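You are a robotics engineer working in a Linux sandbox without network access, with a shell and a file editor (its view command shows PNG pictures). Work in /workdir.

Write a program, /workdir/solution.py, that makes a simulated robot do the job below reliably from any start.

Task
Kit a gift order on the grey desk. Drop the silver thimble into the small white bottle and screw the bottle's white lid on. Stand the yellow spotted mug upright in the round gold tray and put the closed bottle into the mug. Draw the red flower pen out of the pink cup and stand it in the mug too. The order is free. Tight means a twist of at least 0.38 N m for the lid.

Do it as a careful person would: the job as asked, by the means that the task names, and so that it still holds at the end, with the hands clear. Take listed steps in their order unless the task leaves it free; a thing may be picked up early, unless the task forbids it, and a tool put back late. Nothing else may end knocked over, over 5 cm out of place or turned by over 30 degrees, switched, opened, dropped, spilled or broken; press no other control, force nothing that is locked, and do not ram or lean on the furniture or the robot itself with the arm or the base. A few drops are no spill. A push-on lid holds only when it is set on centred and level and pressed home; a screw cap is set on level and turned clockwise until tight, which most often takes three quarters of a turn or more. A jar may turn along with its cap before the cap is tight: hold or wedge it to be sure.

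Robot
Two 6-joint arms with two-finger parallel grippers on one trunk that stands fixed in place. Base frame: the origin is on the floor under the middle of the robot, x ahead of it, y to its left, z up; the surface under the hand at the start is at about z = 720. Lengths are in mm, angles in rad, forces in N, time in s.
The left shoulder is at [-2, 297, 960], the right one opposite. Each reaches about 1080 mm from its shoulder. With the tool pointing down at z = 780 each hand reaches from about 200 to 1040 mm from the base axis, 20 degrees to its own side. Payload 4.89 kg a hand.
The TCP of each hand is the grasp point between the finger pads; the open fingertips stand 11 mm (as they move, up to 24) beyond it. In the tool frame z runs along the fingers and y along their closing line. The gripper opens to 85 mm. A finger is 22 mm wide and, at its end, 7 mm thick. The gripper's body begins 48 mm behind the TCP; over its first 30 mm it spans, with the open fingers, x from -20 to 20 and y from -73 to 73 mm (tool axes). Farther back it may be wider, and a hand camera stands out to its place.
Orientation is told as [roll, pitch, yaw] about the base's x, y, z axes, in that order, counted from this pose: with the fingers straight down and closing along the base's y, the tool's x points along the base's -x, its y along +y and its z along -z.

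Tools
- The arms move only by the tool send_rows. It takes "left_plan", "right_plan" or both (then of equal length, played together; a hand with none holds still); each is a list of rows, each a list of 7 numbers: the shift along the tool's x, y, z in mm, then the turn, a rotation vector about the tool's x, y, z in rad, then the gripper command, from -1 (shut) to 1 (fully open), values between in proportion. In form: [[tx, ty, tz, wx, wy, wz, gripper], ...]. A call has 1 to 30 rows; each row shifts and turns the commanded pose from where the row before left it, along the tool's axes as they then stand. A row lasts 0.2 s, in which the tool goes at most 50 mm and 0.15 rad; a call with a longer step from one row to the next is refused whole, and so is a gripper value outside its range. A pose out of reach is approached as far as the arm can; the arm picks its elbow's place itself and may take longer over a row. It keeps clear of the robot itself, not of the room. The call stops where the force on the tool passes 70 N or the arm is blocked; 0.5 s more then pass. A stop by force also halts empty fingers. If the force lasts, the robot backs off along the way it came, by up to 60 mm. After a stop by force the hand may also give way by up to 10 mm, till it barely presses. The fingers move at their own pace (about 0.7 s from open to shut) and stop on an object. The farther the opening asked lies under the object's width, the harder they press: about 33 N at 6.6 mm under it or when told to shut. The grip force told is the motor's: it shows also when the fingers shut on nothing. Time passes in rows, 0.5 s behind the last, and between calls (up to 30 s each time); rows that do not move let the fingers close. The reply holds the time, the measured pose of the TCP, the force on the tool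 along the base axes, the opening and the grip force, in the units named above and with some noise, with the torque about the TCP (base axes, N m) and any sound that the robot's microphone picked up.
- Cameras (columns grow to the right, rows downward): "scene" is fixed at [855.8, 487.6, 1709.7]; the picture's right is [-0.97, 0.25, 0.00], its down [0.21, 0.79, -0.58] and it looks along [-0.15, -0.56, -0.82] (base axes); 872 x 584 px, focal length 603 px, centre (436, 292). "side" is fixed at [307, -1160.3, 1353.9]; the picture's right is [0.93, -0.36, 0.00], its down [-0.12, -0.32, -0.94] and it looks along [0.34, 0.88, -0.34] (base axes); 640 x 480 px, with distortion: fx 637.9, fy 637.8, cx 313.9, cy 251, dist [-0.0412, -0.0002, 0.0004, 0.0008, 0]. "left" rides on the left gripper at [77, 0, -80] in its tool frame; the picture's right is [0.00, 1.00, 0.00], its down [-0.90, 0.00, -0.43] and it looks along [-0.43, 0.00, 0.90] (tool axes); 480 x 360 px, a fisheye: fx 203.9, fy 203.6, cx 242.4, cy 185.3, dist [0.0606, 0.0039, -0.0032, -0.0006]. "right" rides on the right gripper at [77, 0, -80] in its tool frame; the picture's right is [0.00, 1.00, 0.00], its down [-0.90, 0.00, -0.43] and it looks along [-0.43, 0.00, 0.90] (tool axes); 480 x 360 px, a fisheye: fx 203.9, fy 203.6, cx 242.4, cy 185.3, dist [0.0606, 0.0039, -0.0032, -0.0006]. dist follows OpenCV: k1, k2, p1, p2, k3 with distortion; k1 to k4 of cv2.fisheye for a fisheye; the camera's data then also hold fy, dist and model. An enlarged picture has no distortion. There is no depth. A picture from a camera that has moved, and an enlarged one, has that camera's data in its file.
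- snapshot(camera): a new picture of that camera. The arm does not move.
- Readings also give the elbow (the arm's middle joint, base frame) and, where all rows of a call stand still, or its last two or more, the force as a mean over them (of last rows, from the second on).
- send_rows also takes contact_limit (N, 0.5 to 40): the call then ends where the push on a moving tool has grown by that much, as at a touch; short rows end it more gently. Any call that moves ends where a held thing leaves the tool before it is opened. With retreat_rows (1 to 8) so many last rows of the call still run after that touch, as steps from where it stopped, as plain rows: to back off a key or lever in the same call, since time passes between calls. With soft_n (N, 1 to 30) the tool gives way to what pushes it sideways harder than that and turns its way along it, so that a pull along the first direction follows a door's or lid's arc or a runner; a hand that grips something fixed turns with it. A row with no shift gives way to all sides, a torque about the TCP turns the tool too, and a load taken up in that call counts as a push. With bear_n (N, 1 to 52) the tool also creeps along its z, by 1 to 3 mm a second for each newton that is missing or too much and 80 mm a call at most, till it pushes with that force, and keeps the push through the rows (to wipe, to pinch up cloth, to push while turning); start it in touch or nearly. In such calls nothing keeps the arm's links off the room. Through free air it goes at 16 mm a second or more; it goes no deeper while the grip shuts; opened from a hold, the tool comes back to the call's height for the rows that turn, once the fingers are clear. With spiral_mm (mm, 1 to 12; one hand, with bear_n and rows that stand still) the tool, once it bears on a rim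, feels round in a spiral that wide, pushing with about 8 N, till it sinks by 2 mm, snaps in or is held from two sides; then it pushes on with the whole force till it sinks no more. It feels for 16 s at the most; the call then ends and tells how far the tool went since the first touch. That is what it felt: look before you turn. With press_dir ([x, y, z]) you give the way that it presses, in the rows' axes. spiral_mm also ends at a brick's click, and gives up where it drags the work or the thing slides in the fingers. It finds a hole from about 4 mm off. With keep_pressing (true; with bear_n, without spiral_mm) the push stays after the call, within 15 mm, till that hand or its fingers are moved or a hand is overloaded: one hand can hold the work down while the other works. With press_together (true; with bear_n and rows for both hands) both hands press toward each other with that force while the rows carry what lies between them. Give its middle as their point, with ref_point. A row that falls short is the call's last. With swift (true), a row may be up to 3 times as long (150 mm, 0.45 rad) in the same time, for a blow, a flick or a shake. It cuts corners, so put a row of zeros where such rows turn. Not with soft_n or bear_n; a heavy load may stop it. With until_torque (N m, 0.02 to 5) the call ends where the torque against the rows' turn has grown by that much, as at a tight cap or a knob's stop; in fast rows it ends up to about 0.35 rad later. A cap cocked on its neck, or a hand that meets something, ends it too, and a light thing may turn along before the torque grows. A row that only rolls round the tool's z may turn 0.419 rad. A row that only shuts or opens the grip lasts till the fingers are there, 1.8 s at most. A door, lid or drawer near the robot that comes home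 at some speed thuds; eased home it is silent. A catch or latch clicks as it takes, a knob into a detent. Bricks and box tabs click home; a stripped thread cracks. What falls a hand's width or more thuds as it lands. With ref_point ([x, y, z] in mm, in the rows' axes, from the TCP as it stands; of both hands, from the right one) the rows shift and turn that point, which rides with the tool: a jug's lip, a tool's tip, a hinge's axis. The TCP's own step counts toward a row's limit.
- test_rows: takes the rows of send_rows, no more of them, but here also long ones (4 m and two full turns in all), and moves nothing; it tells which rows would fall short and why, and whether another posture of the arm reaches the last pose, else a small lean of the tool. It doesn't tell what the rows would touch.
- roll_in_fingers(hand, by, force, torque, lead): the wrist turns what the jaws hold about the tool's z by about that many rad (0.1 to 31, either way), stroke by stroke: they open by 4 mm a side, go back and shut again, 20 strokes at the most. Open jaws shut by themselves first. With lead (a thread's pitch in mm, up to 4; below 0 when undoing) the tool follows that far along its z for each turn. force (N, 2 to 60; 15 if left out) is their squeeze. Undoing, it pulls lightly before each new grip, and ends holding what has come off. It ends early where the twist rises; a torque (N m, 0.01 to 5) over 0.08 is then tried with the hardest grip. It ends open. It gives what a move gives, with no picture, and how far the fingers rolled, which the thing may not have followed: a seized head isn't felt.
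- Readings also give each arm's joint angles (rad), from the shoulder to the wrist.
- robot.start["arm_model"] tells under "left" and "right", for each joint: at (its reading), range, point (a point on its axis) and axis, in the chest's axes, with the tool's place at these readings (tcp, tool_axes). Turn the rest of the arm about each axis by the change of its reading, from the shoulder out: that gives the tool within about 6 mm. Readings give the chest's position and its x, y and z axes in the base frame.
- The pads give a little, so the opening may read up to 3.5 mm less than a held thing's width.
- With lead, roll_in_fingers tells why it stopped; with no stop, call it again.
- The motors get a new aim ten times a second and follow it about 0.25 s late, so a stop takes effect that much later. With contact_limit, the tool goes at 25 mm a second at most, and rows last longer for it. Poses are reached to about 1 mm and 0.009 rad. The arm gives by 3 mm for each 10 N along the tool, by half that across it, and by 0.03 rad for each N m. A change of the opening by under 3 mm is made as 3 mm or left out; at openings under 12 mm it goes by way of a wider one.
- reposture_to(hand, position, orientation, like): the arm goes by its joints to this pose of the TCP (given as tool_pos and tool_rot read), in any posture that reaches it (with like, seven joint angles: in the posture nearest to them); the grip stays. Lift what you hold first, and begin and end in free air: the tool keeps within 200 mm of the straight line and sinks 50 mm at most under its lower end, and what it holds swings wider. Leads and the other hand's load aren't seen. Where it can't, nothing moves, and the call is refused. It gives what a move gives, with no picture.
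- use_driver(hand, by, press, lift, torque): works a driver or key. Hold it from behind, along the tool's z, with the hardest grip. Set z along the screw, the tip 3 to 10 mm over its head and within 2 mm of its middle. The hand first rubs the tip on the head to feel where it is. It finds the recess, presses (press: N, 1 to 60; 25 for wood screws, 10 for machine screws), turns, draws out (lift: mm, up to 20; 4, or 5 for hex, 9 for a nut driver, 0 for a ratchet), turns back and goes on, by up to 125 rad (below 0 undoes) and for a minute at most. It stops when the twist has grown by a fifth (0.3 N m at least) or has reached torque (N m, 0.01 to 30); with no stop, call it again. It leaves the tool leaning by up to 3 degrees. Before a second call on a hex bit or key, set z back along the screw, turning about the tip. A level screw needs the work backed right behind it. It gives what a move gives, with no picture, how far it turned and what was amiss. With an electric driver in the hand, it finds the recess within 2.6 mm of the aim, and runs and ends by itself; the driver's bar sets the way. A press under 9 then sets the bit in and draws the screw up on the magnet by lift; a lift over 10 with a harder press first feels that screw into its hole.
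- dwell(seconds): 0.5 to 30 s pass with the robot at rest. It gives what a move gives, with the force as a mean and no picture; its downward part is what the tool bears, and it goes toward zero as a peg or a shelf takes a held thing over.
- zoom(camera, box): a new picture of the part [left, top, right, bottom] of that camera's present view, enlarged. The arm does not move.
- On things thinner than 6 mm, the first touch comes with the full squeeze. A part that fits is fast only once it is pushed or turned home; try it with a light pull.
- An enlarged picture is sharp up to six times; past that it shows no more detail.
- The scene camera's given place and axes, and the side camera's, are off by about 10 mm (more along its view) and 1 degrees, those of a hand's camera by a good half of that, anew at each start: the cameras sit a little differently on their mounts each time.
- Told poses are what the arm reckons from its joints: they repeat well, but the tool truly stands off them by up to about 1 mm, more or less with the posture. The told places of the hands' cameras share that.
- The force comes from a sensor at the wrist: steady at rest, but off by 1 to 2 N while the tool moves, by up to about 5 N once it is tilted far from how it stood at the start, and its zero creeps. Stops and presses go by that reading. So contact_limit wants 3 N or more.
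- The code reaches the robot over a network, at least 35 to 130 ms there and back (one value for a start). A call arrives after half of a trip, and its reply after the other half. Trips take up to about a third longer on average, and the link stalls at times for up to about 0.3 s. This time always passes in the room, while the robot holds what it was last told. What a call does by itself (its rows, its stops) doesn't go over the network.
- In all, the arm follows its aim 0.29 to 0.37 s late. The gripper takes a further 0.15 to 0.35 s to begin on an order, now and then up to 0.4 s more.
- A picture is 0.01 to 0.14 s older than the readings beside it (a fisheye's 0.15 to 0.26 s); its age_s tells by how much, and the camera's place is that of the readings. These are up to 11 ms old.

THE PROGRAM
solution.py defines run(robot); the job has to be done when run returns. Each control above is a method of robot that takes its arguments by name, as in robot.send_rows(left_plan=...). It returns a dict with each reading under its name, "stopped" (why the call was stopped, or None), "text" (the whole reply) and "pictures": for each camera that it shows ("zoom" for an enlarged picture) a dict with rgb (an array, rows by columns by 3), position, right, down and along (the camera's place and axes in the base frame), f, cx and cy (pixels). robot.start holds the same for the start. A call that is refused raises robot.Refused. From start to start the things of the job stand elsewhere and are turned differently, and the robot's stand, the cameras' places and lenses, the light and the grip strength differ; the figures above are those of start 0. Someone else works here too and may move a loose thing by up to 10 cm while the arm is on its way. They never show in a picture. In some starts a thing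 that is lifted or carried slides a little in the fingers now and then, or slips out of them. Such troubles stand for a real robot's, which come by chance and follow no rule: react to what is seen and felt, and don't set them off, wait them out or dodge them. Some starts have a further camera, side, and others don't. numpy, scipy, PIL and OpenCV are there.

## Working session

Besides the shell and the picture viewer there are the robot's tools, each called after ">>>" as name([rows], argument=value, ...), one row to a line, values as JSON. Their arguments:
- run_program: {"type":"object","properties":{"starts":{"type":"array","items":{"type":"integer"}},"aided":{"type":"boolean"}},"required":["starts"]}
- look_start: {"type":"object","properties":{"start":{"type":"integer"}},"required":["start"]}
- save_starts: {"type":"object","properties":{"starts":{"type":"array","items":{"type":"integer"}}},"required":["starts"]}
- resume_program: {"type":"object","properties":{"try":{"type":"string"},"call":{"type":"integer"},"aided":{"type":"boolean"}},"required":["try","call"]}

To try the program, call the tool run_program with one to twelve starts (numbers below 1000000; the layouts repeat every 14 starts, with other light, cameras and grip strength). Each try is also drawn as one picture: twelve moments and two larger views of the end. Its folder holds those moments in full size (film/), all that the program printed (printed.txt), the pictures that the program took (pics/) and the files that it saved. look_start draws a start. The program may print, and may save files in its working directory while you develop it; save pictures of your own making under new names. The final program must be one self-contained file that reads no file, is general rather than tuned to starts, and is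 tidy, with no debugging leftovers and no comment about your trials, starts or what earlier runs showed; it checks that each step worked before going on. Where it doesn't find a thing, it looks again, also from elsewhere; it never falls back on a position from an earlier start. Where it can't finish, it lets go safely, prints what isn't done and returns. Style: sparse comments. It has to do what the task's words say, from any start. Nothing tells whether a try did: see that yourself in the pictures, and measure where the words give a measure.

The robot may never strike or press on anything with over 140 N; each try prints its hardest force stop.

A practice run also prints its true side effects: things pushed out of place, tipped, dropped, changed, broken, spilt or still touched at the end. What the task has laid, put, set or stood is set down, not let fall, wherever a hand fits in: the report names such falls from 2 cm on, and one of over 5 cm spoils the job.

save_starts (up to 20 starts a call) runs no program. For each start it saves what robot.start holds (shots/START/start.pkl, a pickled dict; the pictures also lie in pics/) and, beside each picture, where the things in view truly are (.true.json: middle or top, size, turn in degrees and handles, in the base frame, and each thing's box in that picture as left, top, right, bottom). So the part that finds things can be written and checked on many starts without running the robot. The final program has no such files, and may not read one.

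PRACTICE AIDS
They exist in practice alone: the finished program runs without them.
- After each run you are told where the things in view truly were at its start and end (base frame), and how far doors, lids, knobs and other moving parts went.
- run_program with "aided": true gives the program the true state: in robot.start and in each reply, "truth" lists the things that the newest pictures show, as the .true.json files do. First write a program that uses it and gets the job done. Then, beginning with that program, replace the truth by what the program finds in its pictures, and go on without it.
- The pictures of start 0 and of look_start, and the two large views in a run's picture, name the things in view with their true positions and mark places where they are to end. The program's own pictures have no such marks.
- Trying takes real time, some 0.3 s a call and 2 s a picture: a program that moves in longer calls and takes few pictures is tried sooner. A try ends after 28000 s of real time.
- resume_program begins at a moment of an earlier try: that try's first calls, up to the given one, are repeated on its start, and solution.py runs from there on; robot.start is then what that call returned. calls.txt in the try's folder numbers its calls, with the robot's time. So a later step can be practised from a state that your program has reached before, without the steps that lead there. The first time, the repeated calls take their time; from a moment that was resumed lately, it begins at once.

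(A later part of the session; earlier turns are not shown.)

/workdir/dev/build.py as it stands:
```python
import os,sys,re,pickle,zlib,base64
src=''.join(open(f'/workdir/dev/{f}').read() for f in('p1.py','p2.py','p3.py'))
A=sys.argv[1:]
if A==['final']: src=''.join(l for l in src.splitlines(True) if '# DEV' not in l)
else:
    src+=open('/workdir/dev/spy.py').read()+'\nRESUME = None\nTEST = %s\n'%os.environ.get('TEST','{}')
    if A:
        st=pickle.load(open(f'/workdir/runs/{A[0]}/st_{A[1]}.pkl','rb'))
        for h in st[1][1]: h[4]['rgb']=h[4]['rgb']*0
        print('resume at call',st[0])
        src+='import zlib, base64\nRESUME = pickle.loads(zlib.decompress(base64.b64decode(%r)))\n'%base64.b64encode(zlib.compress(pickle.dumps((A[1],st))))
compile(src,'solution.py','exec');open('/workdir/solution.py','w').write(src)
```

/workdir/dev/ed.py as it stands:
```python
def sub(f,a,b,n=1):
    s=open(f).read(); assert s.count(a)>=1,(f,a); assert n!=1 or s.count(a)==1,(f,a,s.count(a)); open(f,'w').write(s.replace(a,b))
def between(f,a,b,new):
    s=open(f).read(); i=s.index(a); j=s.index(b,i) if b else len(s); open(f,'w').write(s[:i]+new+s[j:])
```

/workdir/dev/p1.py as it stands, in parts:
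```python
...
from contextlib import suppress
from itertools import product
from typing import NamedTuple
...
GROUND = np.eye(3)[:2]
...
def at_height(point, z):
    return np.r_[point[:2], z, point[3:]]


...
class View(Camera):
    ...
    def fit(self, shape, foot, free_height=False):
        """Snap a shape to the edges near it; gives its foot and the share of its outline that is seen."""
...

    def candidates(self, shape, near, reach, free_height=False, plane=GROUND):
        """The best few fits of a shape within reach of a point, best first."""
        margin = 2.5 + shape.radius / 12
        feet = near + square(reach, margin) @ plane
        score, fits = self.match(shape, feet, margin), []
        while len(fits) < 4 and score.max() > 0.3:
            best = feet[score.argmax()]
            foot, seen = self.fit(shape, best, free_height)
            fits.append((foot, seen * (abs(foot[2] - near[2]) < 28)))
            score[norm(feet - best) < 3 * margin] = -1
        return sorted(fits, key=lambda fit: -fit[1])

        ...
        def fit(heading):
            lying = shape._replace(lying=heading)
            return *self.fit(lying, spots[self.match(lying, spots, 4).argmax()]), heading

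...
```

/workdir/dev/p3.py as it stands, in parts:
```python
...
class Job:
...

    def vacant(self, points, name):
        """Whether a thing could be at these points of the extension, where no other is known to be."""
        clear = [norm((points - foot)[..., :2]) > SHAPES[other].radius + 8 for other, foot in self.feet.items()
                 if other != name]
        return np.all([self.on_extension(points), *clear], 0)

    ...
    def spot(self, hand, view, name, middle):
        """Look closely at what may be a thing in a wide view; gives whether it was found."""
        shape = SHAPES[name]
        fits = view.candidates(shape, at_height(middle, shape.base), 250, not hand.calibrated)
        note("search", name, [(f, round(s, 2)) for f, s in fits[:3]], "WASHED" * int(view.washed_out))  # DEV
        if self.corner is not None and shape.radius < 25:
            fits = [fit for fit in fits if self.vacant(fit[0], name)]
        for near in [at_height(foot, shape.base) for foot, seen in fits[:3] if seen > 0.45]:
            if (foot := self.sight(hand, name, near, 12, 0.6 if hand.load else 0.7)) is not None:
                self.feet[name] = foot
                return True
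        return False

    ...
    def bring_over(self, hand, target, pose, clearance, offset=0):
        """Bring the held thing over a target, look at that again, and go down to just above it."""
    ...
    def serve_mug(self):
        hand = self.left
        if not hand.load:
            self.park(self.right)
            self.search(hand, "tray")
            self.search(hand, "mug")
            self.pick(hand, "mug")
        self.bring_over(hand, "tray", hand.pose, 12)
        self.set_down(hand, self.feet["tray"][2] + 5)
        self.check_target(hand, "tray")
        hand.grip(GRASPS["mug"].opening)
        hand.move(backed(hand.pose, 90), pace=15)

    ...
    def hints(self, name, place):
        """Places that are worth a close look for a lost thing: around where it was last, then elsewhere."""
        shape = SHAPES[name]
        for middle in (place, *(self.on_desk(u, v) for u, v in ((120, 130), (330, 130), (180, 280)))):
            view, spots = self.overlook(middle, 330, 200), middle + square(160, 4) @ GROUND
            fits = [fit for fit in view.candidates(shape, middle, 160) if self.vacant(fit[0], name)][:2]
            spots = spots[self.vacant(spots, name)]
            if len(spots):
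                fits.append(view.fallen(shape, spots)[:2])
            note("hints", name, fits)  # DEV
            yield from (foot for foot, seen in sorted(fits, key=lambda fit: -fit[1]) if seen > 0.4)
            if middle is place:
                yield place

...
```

>>> resume_program(try="036_start51", call=96, aided=true)

```text
start 51: the program ran to its end; ended at 601 s after 318 calls; force stops 0; side effects: none; picture: runs/044_start51/film.png
truly, at the start (base frame, mm): thimble middle [692.0, -307.0, 751.0], turned 67.0 degrees; calcium bottle middle [771.0, -210.0, 775.0], turned -136.0 degrees; mug middle [869.0, -292.0, 795.0], turned -40.0 degrees; coin dish middle [880.0, -25.0, 752.0], turned 92.0 degrees; flower pen middle [909.0, -494.0, 830.0], turned -22.0 degrees; scanner lid middle [612.0, -672.0, 880.0], turned to -0.0 degrees (shut 0.0, open 65.0); printer ink door middle [491.0, -604.0, 813.0], turned to -0.0 degrees (shut 0.0, open 85.0); ink cartridge middle [523.0, -636.0, 804.0], turned -135.0 degrees; memo pad middle [802.0, -378.0, 758.0], turned -33.0 degrees; memo pad middle [799.0, -375.0, 746.0], turned -45.0 degrees
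truly, at the end (base frame, mm): thimble middle [900.0, -15.0, 765.0], turned -32.0 degrees; calcium bottle middle [893.0, -14.0, 785.0], turned -156.0 degrees; mug middle [889.0, -24.0, 801.0], turned -65.0 degrees; coin dish middle [892.0, -25.0, 752.0], turned 87.0 degrees; flower pen middle [871.0, -31.0, 836.0], turned 58.0 degrees; printer ink door middle [491.0, -604.0, 813.0], turned to -0.0 degrees (shut 0.0, open 85.0); ink cartridge middle [523.0, -636.0, 804.0], turned -135.0 degrees; scanner lid middle [612.0, -672.0, 880.0], turned to -0.0 degrees (shut 0.0, open 65.0); printer power key middle [409.0, -765.0, 872.0], slid to -0.0 (shut 0.0, open 2.0); printer middle [583.0, -696.0, 854.0], turned -135.0 degrees; printer copy key middle [433.0, -790.0, 872.0], slid to -0.0 (shut 0.0, open 2.0); memo pad middle [802.0, -379.0, 758.0], turned -33.0 degrees
truly, parts that move: scanner lid turns from 0 (shut) to 65 (open) degrees: -0 at the start, -0 to -0 on the way, -0 at the end; printer ink door turns from 0 (shut) to 85 (open) degrees: -0 at the start, -0 to -0 on the way, -0 at the end; printer power key slides from 0 (shut) to 2 (open) mm: -0 at the start, -0 to -0 on the way, -0 at the end; printer copy key slides from 0 (shut) to 2 (open) mm: -0 at the start, -0 to -0 on the way, -0 at the end; top desk drawer slides from 0 (shut) to 336 (open) mm: 0 at the start, 0 to 0 on the way, 0 at the end; monitor power key slides from 0 (shut) to 2 (open) mm: -0 at the start, -0 to -0 on the way, -0 at the end; keyboard tray slides from 0 (shut) to 250 (open) mm: 0 at the start, 0 to 0 on the way, 0 at the end
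The gift order is kitted.
```

```bash
cd /workdir/dev && sed -n 1,48p ../runs/044_start51/log.txt | cut -c1-200; echo ...; awk '/STEP serve_mug/{p=1} p' ../runs/044_start51/log.txt | cut -c1-210
```

```text
81 t0 STEP drop_thimble
82 t132 room [43.2 34.3 30.0 32.97 31.76 32.51 35.05 33.10 36.96 34.34 31.95 32.00 33.65 30.21 32.58 36.24]
88 t138 sight right thimble [691.6 -306.4 740.0] () 
88 t138 LOST thimble
92 t143 search thimble (([761.8 -210.5 740.0] 0.90) ([761.8 -210.8 740.0] 0.89) ([914.9 -76.1 740.0] 0.81)) 
98 t150 search thimble (([826.2 -282.8 740.0] 0.79) ([760.2 -205.0 740.0] 0.75) ([484.0 -177.5 740.0] 0.74)) 
99 t150 sight right thimble [854.0 -99.0 740.0] (([14.6 3.9 0.0] 0.26) ([7.8 3.5 0.0] 0.26)) 
105 t157 search thimble (([785.1 -291.4 740.0] 1.00) ([852.7 -72.4 740.0] 0.89) ([863.7 -73.7 740.0] 0.85)) 
106 t157 sight right thimble [785.1 -291.4 740.0] (([-0.27 0.23 0.00] 0.97) ([-0.26 0.26 0.00] 0.97)) 
106 t157    err thimble [0.81 -0.16] tilt 0 z (740.00 762.00)
106 t157 room [-0.1 1.0 -0.4 -5.92 -17.09 -18.62 -17.66 -18.66 -0.90 -0.44 0.76 -8.03 -15.80 -19.99 -16.72 -16.22]
112 t165 sight right thimble [784.8 -291.2 740.0] (([-1.0 -0.3 0.0] 0.76)) 
112 t165    err thimble [-0.21 -0.47] tilt 0 z (740.00 762.00)
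112 t165 room [-0.4 0.7 0.4 -4.98 -16.60 -17.95 -17.58 -19.00 -1.00 -0.95 1.00 -7.36 -15.11 -19.72 -16.24 -16.09]
112 t165 room [-0.4 0.7 0.4 -4.98 -16.60 -17.95 -17.58 -19.00 -1.00 -0.95 1.00 -7.36 -15.11 -19.72 -16.24 -16.09]
115 t170 take thimble 16.80 42.10
123 t181    moved thimble (784.00 -291.00 751.00) (772.00 -209.00 883.00) 0
123 t181 sight right bottle [771.7 -209.8 740.0] (([-0.42 -0.24 0.00] 1.00) ([5.9 6.2 0.0] 0.38)) 
123 t181    err bottle [0.23 -0.04] tilt 0 z (740.00 810.00)
129 t188    moved thimble (772.00 -209.00 883.00) (772.00 -209.00 816.00) 0
129 t188 sight right bottle [771.2 -210.0 740.0] (([0.48 -0.22 0.00] 0.76)) 
129 t188    err bottle [0.71 -0.26] tilt 0 z (740.00 810.00)
137 t200    moved thimble (772.00 -209.00 816.00) (769.00 -208.00 755.00) 0
137 t200 sight right bottle [771.2 -210.0 740.0] (([0.16 0.31 0.00] 1.00) ([-13.6 11.2 0.0] 0.26)) 
137 t200    err bottle [0.39 0.28] tilt 0 z (740.00 810.00)
138 t200 filled 1.66
138 t200 STEP seat_lid
139 t200 sight right lid [742.0 -106.4 740.0] (([0.33 0.45 0.00] 1.00) ([3.8 11.1 0.0] 0.28)) 
139 t200    err lid [0.36 0.08] tilt 0 z (740.00 755.00)
140 t201 room [22.7 1.0 32.8 -3.66 34.48 -0.48 31.13 10.54 9.97 31.08 -3.15 34.45 -3.53 32.85 4.81 24.06]
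143 t206 sight right bottle [771.4 -209.7 740.0] (([-0.08 -0.26 0.00] 1.00) ([8.4 -3.7 0.0] 0.40)) 
143 t206    err bottle [0.32 0.02] tilt 0 z (740.00 810.00)
143 t206 room [22.8 0.8 32.8 -3.79 34.42 -0.50 31.11 10.29 9.91 31.07 -3.32 34.41 -3.60 32.80 4.54 23.82]
143 t206 room [22.8 0.8 32.8 -3.79 34.42 -0.50 31.11 10.29 9.91 31.07 -3.32 34.41 -3.60 32.80 4.54 23.82]
148 t216 take bottle 40.00 40.70
153 t224 stop right stopped in row 7 (right hand): the force on the tool changed by as much as was asked; the  [626.4 -208.8 796.9 0.00 0.00 -0.00] 40.00
153 t224 down bottle True [625.8 -209.0 0.4]
158 t230    moved thimble (769.00 -208.00 755.00) (623.00 -206.00 755.00) 0
158 t230    moved calcium bottle (771.00 -210.00 775.00) (626.00 -209.00 775.00) 0
158 t230 sight right bottle [625.8 -209.0 740.0] (([-0.02 0.17 0.00] 1.00) ([7.5 0.7 0.0] 0.33)) 
158 t230    err bottle [-0.21 0.19] tilt 0 z (740.00 810.00)
161 t236 room [84.5 92.3 72.0 92.98 57.58]
165 t242 sight right bottle [625.8 -208.8 740.0] (([0.12 0.03 0.00] 1.00) ([3.2 -3.6 0.0] 0.42)) 
165 t242    err bottle [-0.08 0.21] tilt 0 z (740.00 810.00)
167 t249 take bottle 40.00 40.90
172 t254 sight right bottle [625.9 -208.8 740.0] (([-0.25 -0.18 0.00] 1.00) ([-20.7 18.3 0.0] 0.56)) 
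172 t254    err bottle [-0.33 0.03] tilt 0 z (740.00 811.00)
173 t256 room [39.6 44.4 41.0 60.71 42.59 56.51 54.24 54.19 41.29 41.49 51.05 39.57 65.98 46.33 53.86 64.40]
...
350 t536 STEP serve_mug
361 t553 search tray (([881.2 -26.3 742.0] 0.99) ([668.5 -122.8 742.0] 0.24) ([869.9 -6.8 742.0] 0.21)) 
362 t553 sight left tray [881.2 -26.3 742.0] (([-1.1 0.9 0.0] 1.00)) 
362 t553    err tray [0.05 -0.41] tilt 0 z (742.00 761.00)
365 t557 search mug (([700.2 -98.1 740.0] 0.96) ([807.5 -53.2 740.0] 0.42) ([800.7 -40.7 740.0] 0.31)) 
366 t557 sight left mug [700.2 -98.1 740.0] (([-0.60 -0.30 0.00] 0.96) ([-0.67 -0.34 0.00] 0.96)) 
366 t557    err mug [0.4 -1.0] tilt 0 z (740.00 850.00)
367 t559 room [5.1 15.9 1.5 11.15 16.13 19.62 1.41 5.89 19.00 23.37]
372 t565 sight left mug [699.6 -98.4 740.0] (([0.21 0.83 0.00] 0.76) ([0.22 0.71 0.00] 0.76)) 
372 t565    err mug [0.59 -0.18] tilt 0 z (740.00 850.00)
372 t565 handle 310.00
372 t565 room [31.8 15.9 31.0 11.15 28.81 19.62 28.31 5.89 25.64 23.37]
372 t565 room [31.8 15.9 31.0 11.15 28.81 19.62 28.31 5.89 25.64 23.37]
375 t570 take mug 8.10 41.50
384 t582    moved thimble (699.00 -92.00 759.00) (884.00 -21.00 782.00) 10
384 t582    moved calcium bottle (702.00 -95.00 779.00) (880.00 -23.00 803.00) 10
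384 t582    moved mug (712.00 -107.00 795.00) (883.00 -34.00 818.00) 10
384 t582    moved coin dish (880.00 -25.00 752.00) (892.00 -25.00 752.00) 0
384 t582    moved flower pen (708.00 -123.00 834.00) (883.00 -48.00 855.00) 35
384 t582    moved lid (702.00 -95.00 811.00) (885.00 -24.00 834.00) 10
384 t582 sight left tray [880.0 -25.4 742.0] (([11.8 0.3 0.0] 0.64)) 
384 t582    err tray [-0.15 -0.12] tilt 0 z (742.00 761.00)
389 t587    moved thimble (884.00 -21.00 782.00) (895.00 -21.00 782.00) 10
389 t587    moved calcium bottle (880.00 -23.00 803.00) (891.00 -23.00 803.00) 10
389 t587    moved mug (883.00 -34.00 818.00) (895.00 -33.00 818.00) 10
389 t587    moved flower pen (883.00 -48.00 855.00) (894.00 -48.00 855.00) 35
389 t587    moved lid (885.00 -24.00 834.00) (897.00 -24.00 834.00) 10
389 t587 sight left tray [891.8 -25.1 742.0] (([-0.09 -0.30 0.00] 0.68)) 
389 t587    err tray [-0.25 -0.42] tilt 0 z (742.00 761.00)
391 t590 stop left stopped in row 6 (left hand): the force on the tool changed by as much as was asked; the c [904.6 11.4 868.1 -0.04 -0.50 -0.48] 6.80
391 t590 down mug True [892.4 -24.7 11.0]
392 t590    moved thimble (895.00 -21.00 782.00) (897.00 -21.00 768.00) 9
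392 t590    moved calcium bottle (891.00 -23.00 803.00) (893.00 -23.00 789.00) 9
392 t590    moved mug (895.00 -33.00 818.00) (896.00 -33.00 804.00) 9
392 t590    moved flower pen (894.00 -48.00 855.00) (895.00 -48.00 841.00) 35
392 t590    moved lid (897.00 -24.00 834.00) (898.00 -24.00 820.00) 9
392 t590 sight left tray [891.8 -25.4 742.0] (([0.06 0.25 0.00] 0.68)) 
392 t590    err tray [-0.19 -0.17] tilt 0 z (742.00 761.00)
394 t594 STEP check_order
395 t594    moved thimble (897.00 -21.00 768.00) (900.00 -15.00 765.00) 0
395 t594    moved calcium bottle (893.00 -23.00 789.00) (893.00 -14.00 785.00) 0
395 t594    moved mug (896.00 -33.00 804.00) (889.00 -24.00 801.00) 0
395 t594    moved flower pen (895.00 -48.00 841.00) (871.00 -31.00 836.00) 28
395 t594    moved lid (898.00 -24.00 820.00) (893.00 -14.00 817.00) 0
395 t594 sight left mug [892.4 -24.7 747.0] (([-11.6 15.9 0.0] 0.79) ([2.3 16.9 0.0] 0.25)) 
395 t594    err mug [-1.5 0.7] tilt 0 z (746.00 856.00)
395 t594 handle 276.00
396 t594 sight left tray [891.8 -25.4 742.0] (([0.04 -0.56 0.00] 0.68) ([-11.6 20.3 0.0] 0.10)) 
396 t594    err tray [-0.21 -0.98] tilt 0 z (742.00 761.00)
399 t601 !! The gift order is kitted.
399 t601 END
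```

```bash
cd /workdir/dev && for d in ../runs/035_* ../runs/043_* ../runs/044_*; do echo -n "$(basename $d) "; awk '/STEP serve_mug/{p=1} p' $d/log.txt | grep -E "take mug|moved mug|down mug|coin dish|!! Tr" | sed -E 's/^[0-9]+ t[0-9]+ +//; s/\.00//g; s/moved mug \([^)]*\)/mug/' | tr '\n' ';' | cut -c1-230; echo; done
```

```text
035_start30 take mug 3.80 30.30;mug (881 92 828) 1;down mug True [869.9 102.7 -1.0];mug (880 93 802) 1;

035_start31 take mug 5.90 27.50;!! Trouble: the mug slipped out of the left hand.;mug (657 -39 795) 0;take mug 6.50 27.60;!! Trouble: the mug slipped out of the left hand.;mug (768 42 797) 0;take mug 8.10 27.70;mug (894 121 828) 2;down mug Tr

035_start32 take mug 4.10 34.50;mug (817 33 828) 3;down mug True [803.2 43.5 1.9];mug (816 32 804) 4;

035_start33 take mug 4 26.90;mug (970 119 825) 4;down mug True [953.9 124.8 1.5];mug (968 118 803) 1;

035_start34 take mug 3.90 24.60;mug (944 63 827) 4;down mug True [927.1 74.2 2.1];mug (942 63 804) 4;

035_start35 take mug 6 38.30;mug (940 97 827) 0;down mug True [932.4 105.7 -0.6];mug (940 96 802) 1;

035_start36 take mug 4.80 28.10;mug (882 23 826) 3;down mug True [870.7 32.5 1.6];mug (883 23 803) 3;

035_start37 take mug 8.80 37.30;mug (894 -33 827) 1;down mug True [881.0 -24.5 -0.8];mug (894 -31 801) 1;

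035_start38 take mug 3.90 22.60;mug (875 86 828) 1;down mug True [864.7 94.2 -0.9];mug (875 85 802) 1;

035_start39 take mug 7 30.50;mug (923 -4 827) 0;down mug True [909.8 6.7 -1.1];mug (922 -2 801) 0;

035_start40 take mug 4.90 40.40;mug (910 99 827) 0;down mug True [897.9 110.8 -1.0];mug (909 101 801) 0;

035_start41 take mug 7.10 26.40;mug (805 -41 828) 1;down mug True [793.6 -31.4 -1.2];mug (806 -41 801) 0;

043_start1050 take mug 7.50 35.10;mug (998 169 827) 1;down mug True [988.1 179.8 -0.8];mug (998 170 802) 1;

043_start1054 take mug 5.20 29;mug (817 35 826) 1;down mug True [803.5 42.9 -0.5];mug (815 34 801) 0;

043_start1058 take mug 4.30 38;mug (881 22 827) 2;down mug True [868.4 31.2 0.7];mug (880 22 802) 2;

043_start1063 take mug 7.80 27.70;mug (804 -41 828) 0;down mug True [792.1 -31.4 -1.0];mug (804 -41 801) 0;

043_start45 take mug 8.40 22.90;mug (896 122 828) 1;down mug True [902.9 106.7 -1.0];mug (893 123 801) 1;

043_start51 take mug 7.50 42.30;mug (893 -34 827) 0;down mug True [881.0 -24.8 -0.9];mug (893 -33 801) 0;

044_start51 take mug 8.10 41.50;mug (883 -34 818) 10;moved coin dish (880 -25 752) (892 -25 752) 0;mug (895 -33 818) 10;down mug True [892.4 -24.7 11.0];mug (896 -33 804) 9;mug (889 -24 801) 0;
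```

```bash
cd /workdir/dev && python3 - <<'EOF'
from ed import sub
sub('p3.py','self.bring_over(hand, "tray", hand.pose, 12)','self.bring_over(hand, "tray", hand.pose, 20)')
sub('p1.py','''    def candidates(self, shape, near, reach, free_height=False, plane=GROUND):
        """The best few fits of a shape within reach of a point, best first."""
''','''    def candidates(self, shape, near, reach, free_height=False, plane=GROUND, allowed=None):
        """The best few fits of a shape at allowed places within reach of a point, best first."""
''')
sub('p1.py','''        while len(fits) < 4 and score.max() > 0.3:''','''        if allowed:
            score[~allowed(feet)] = -1
        while len(fits) < 4 and score.max() > 0.3:''')
sub('p3.py','''        fits = view.candidates(shape, at_height(middle, shape.base), 250, not hand.calibrated)
''','''        allowed = partial(self.vacant, name) if self.corner is not None and shape.radius < 25 else None
        fits = view.candidates(shape, at_height(middle, shape.base), 250, not hand.calibrated, allowed=allowed)
''')
sub('p3.py','''        if self.corner is not None and shape.radius < 25:
            fits = [fit for fit in fits if self.vacant(fit[0], name)]
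''','')
sub('p3.py','def vacant(self, points, name):','def vacant(self, name, points):')
sub('p3.py','''            fits = [fit for fit in view.candidates(shape, middle, 160) if self.vacant(fit[0], name)][:2]
            spots = spots[self.vacant(spots, name)]
''','''            fits = view.candidates(shape, middle, 160, allowed=partial(self.vacant, name))[:2]
            spots = spots[self.vacant(name, spots)]
''')
sub('p1.py','from itertools import product','from functools import partial\nfrom itertools import product')
EOF
grep -n "vacant" p3.py; TEST='{"exec": "GRASPS[\"thimble\"] = Grasp(30, 76, 16.5)"}' python3 build.py 043_start51 drop_thimble
```

```text
65:    def vacant(self, name, points):
120:        allowed = partial(self.vacant, name) if self.corner is not None and shape.radius < 25 else None
688:            fits = view.candidates(shape, middle, 160, allowed=partial(self.vacant, name))[:2]
689:            spots = spots[self.vacant(name, spots)]
resume at call 81
```

>>> resume_program(try="036_start51", call=96, aided=true)

```text
start 51: the program ran to its end; ended at 633 s after 336 calls; force stops 0; side effects: none; picture: runs/045_start51/film.png
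truly, at the start (base frame, mm): thimble middle [692.0, -307.0, 751.0], turned 67.0 degrees; calcium bottle middle [771.0, -210.0, 775.0], turned -136.0 degrees; mug middle [869.0, -292.0, 795.0], turned -40.0 degrees; coin dish middle [880.0, -25.0, 752.0], turned 92.0 degrees; flower pen middle [909.0, -494.0, 830.0], turned -22.0 degrees; scanner lid middle [612.0, -672.0, 880.0], turned to -0.0 degrees (shut 0.0, open 65.0); printer ink door middle [491.0, -604.0, 813.0], turned to -0.0 degrees (shut 0.0, open 85.0); ink cartridge middle [523.0, -636.0, 804.0], turned -135.0 degrees; memo pad middle [802.0, -378.0, 758.0], turned -33.0 degrees; memo pad middle [799.0, -375.0, 746.0], turned -45.0 degrees
truly, at the end (base frame, mm): thimble middle [876.0, -18.0, 765.0], turned 46.0 degrees; calcium bottle middle [880.0, -20.0, 785.0], turned -137.0 degrees; mug middle [893.0, -32.0, 801.0], turned -34.0 degrees; coin dish middle [880.0, -25.0, 752.0], turned 92.0 degrees; flower pen middle [890.0, -49.0, 840.0], turned 59.0 degrees; printer ink door middle [491.0, -604.0, 813.0], turned to -0.0 degrees (shut 0.0, open 85.0); ink cartridge middle [523.0, -636.0, 804.0], turned -135.0 degrees; scanner lid middle [612.0, -672.0, 880.0], turned to -0.0 degrees (shut 0.0, open 65.0); printer power key middle [409.0, -765.0, 872.0], slid to -0.0 (shut 0.0, open 2.0); printer middle [583.0, -696.0, 854.0], turned -135.0 degrees; printer copy key middle [433.0, -790.0, 872.0], slid to -0.0 (shut 0.0, open 2.0); memo pad middle [802.0, -378.0, 758.0], turned -33.0 degrees
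truly, parts that move: scanner lid turns from 0 (shut) to 65 (open) degrees: -0 at the start, -0 to -0 on the way, -0 at the end; printer ink door turns from 0 (shut) to 85 (open) degrees: -0 at the start, -0 to -0 on the way, -0 at the end; top desk drawer slides from 0 (shut) to 336 (open) mm: 0 at the start, 0 to 0 on the way, 0 at the end; monitor power key slides from 0 (shut) to 2 (open) mm: -0 at the start, -0 to -0 on the way, -0 at the end; keyboard tray slides from 0 (shut) to 250 (open) mm: 0 at the start, 0 to 0 on the way, 0 at the end; printer power key slides from 0 (shut) to 2 (open) mm: -0 at the start, -0 to -0 on the way, -0 at the end; printer copy key slides from 0 (shut) to 2 (open) mm: -0 at the start, -0 to -0 on the way, -0 at the end
Trouble: no room for the right hand at the thimble.
Trouble: no room for the right hand at the thimble.
The gift order is kitted.
```

```bash
cd /workdir/dev && grep -E "STEP|!!|take|down|search|moved (mug|calc|coin)" ../runs/045_start51/log.txt | sed 's/\.00//g' | cut -c1-150 | head -50
```

```text
81 t0 STEP drop_thimble
92 t143 search thimble (([784.8 -291.7 740.0] 0.71) ([942.4 -296.7 740.0] 0.60) ([922.4 -305.4 740.0] 0.57)) 
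93 t143 !! Trouble: no room for the right hand at the thimble.
94 t143 STEP drop_thimble
102 t157 take bottle 40 40.60
106 t164 down bottle True [625.7 -209.1 0.2]
110 t168    moved calcium bottle (771 -210 775) (626 -209 775) 0
111 t170 !! Trouble: no room for the right hand at the thimble.
112 t170 STEP drop_thimble
121 t185 take mug 7.20 42.30
126 t193 down mug True [803.6 -193.8 0.2]
129 t197    moved mug (869 -292 795) (815 -203 795) 0
138 t210 take thimble 16.80 42.30
160 t238 STEP seat_lid
168 t250 take mug 6.80 41.80
173 t258 down mug True [855.7 -284.4 0.5]
176 t261    moved mug (815 -203 795) (868 -292 795) 0
184 t272 search lid (([742.1 -106.4 740.0] 1) ([777.1 35.4 740.0] 0.56) ([770.2 28.6 740.0] 0.49)) 
196 t293 take bottle 40 41.20
213 t315 take lid 37.20 42.30
224 t329 STEP screw_lid
227 t333 take lid 37.20 41.70
232 t345 take lid 37.20 41.80
237 t357 take lid 37.60 41.50
243 t370 take lid 36.80 41.80
260 t399 STEP stage_mug
268 t414 take mug 6 41
275 t425 down mug True [700.1 -98.9 0.1]
278 t429    moved mug (868 -292 795) (713 -106 795) 0
278 t429 STEP stand_bottle
286 t440 take closed bottle 37.20 41.70
295 t452    moved calcium bottle (626 -209 775) (700 -94 905) 0
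300 t456    moved calcium bottle (700 -94 905) (700 -95 897) 0
304 t467 down closed bottle True [700.3 -94.3 3.7]
311 t476    moved calcium bottle (700 -95 897) (700 -95 779) 0
312 t476 STEP stand_pen
333 t510 take pen 8.50 41.20
356 t549 pen down [-0.62 -0.70 -1.01]
371 t568 STEP serve_mug
381 t584 search tray (([881.4 -26.2 742.0] 1) ([668.1 -123.4 742.0] 0.19) ([870.4 -6.9 742.0] 0.19)) 
389 t593 search mug (([700.1 -98.6 740.0] 0.96) ([807.3 -54.0 740.0] 0.39) ([800.3 -40.8 740.0] 0.31)) 
398 t606 take mug 9.20 41.90
404 t614    moved calcium bottle (700 -95 779) (881 -21 820) 1
404 t614    moved mug (713 -107 795) (893 -33 836) 1
406 t618 down mug True [878.7 -24.5 -0.9]
407 t618    moved calcium bottle (881 -21 820) (880 -21 786) 1
407 t618    moved mug (893 -33 836) (892 -32 802) 1
411 t624 STEP check_order
417 t632 !! The gift order is kitted.
```

```bash
cd /workdir/dev && python3 build.py
```

```text
(no output)
```

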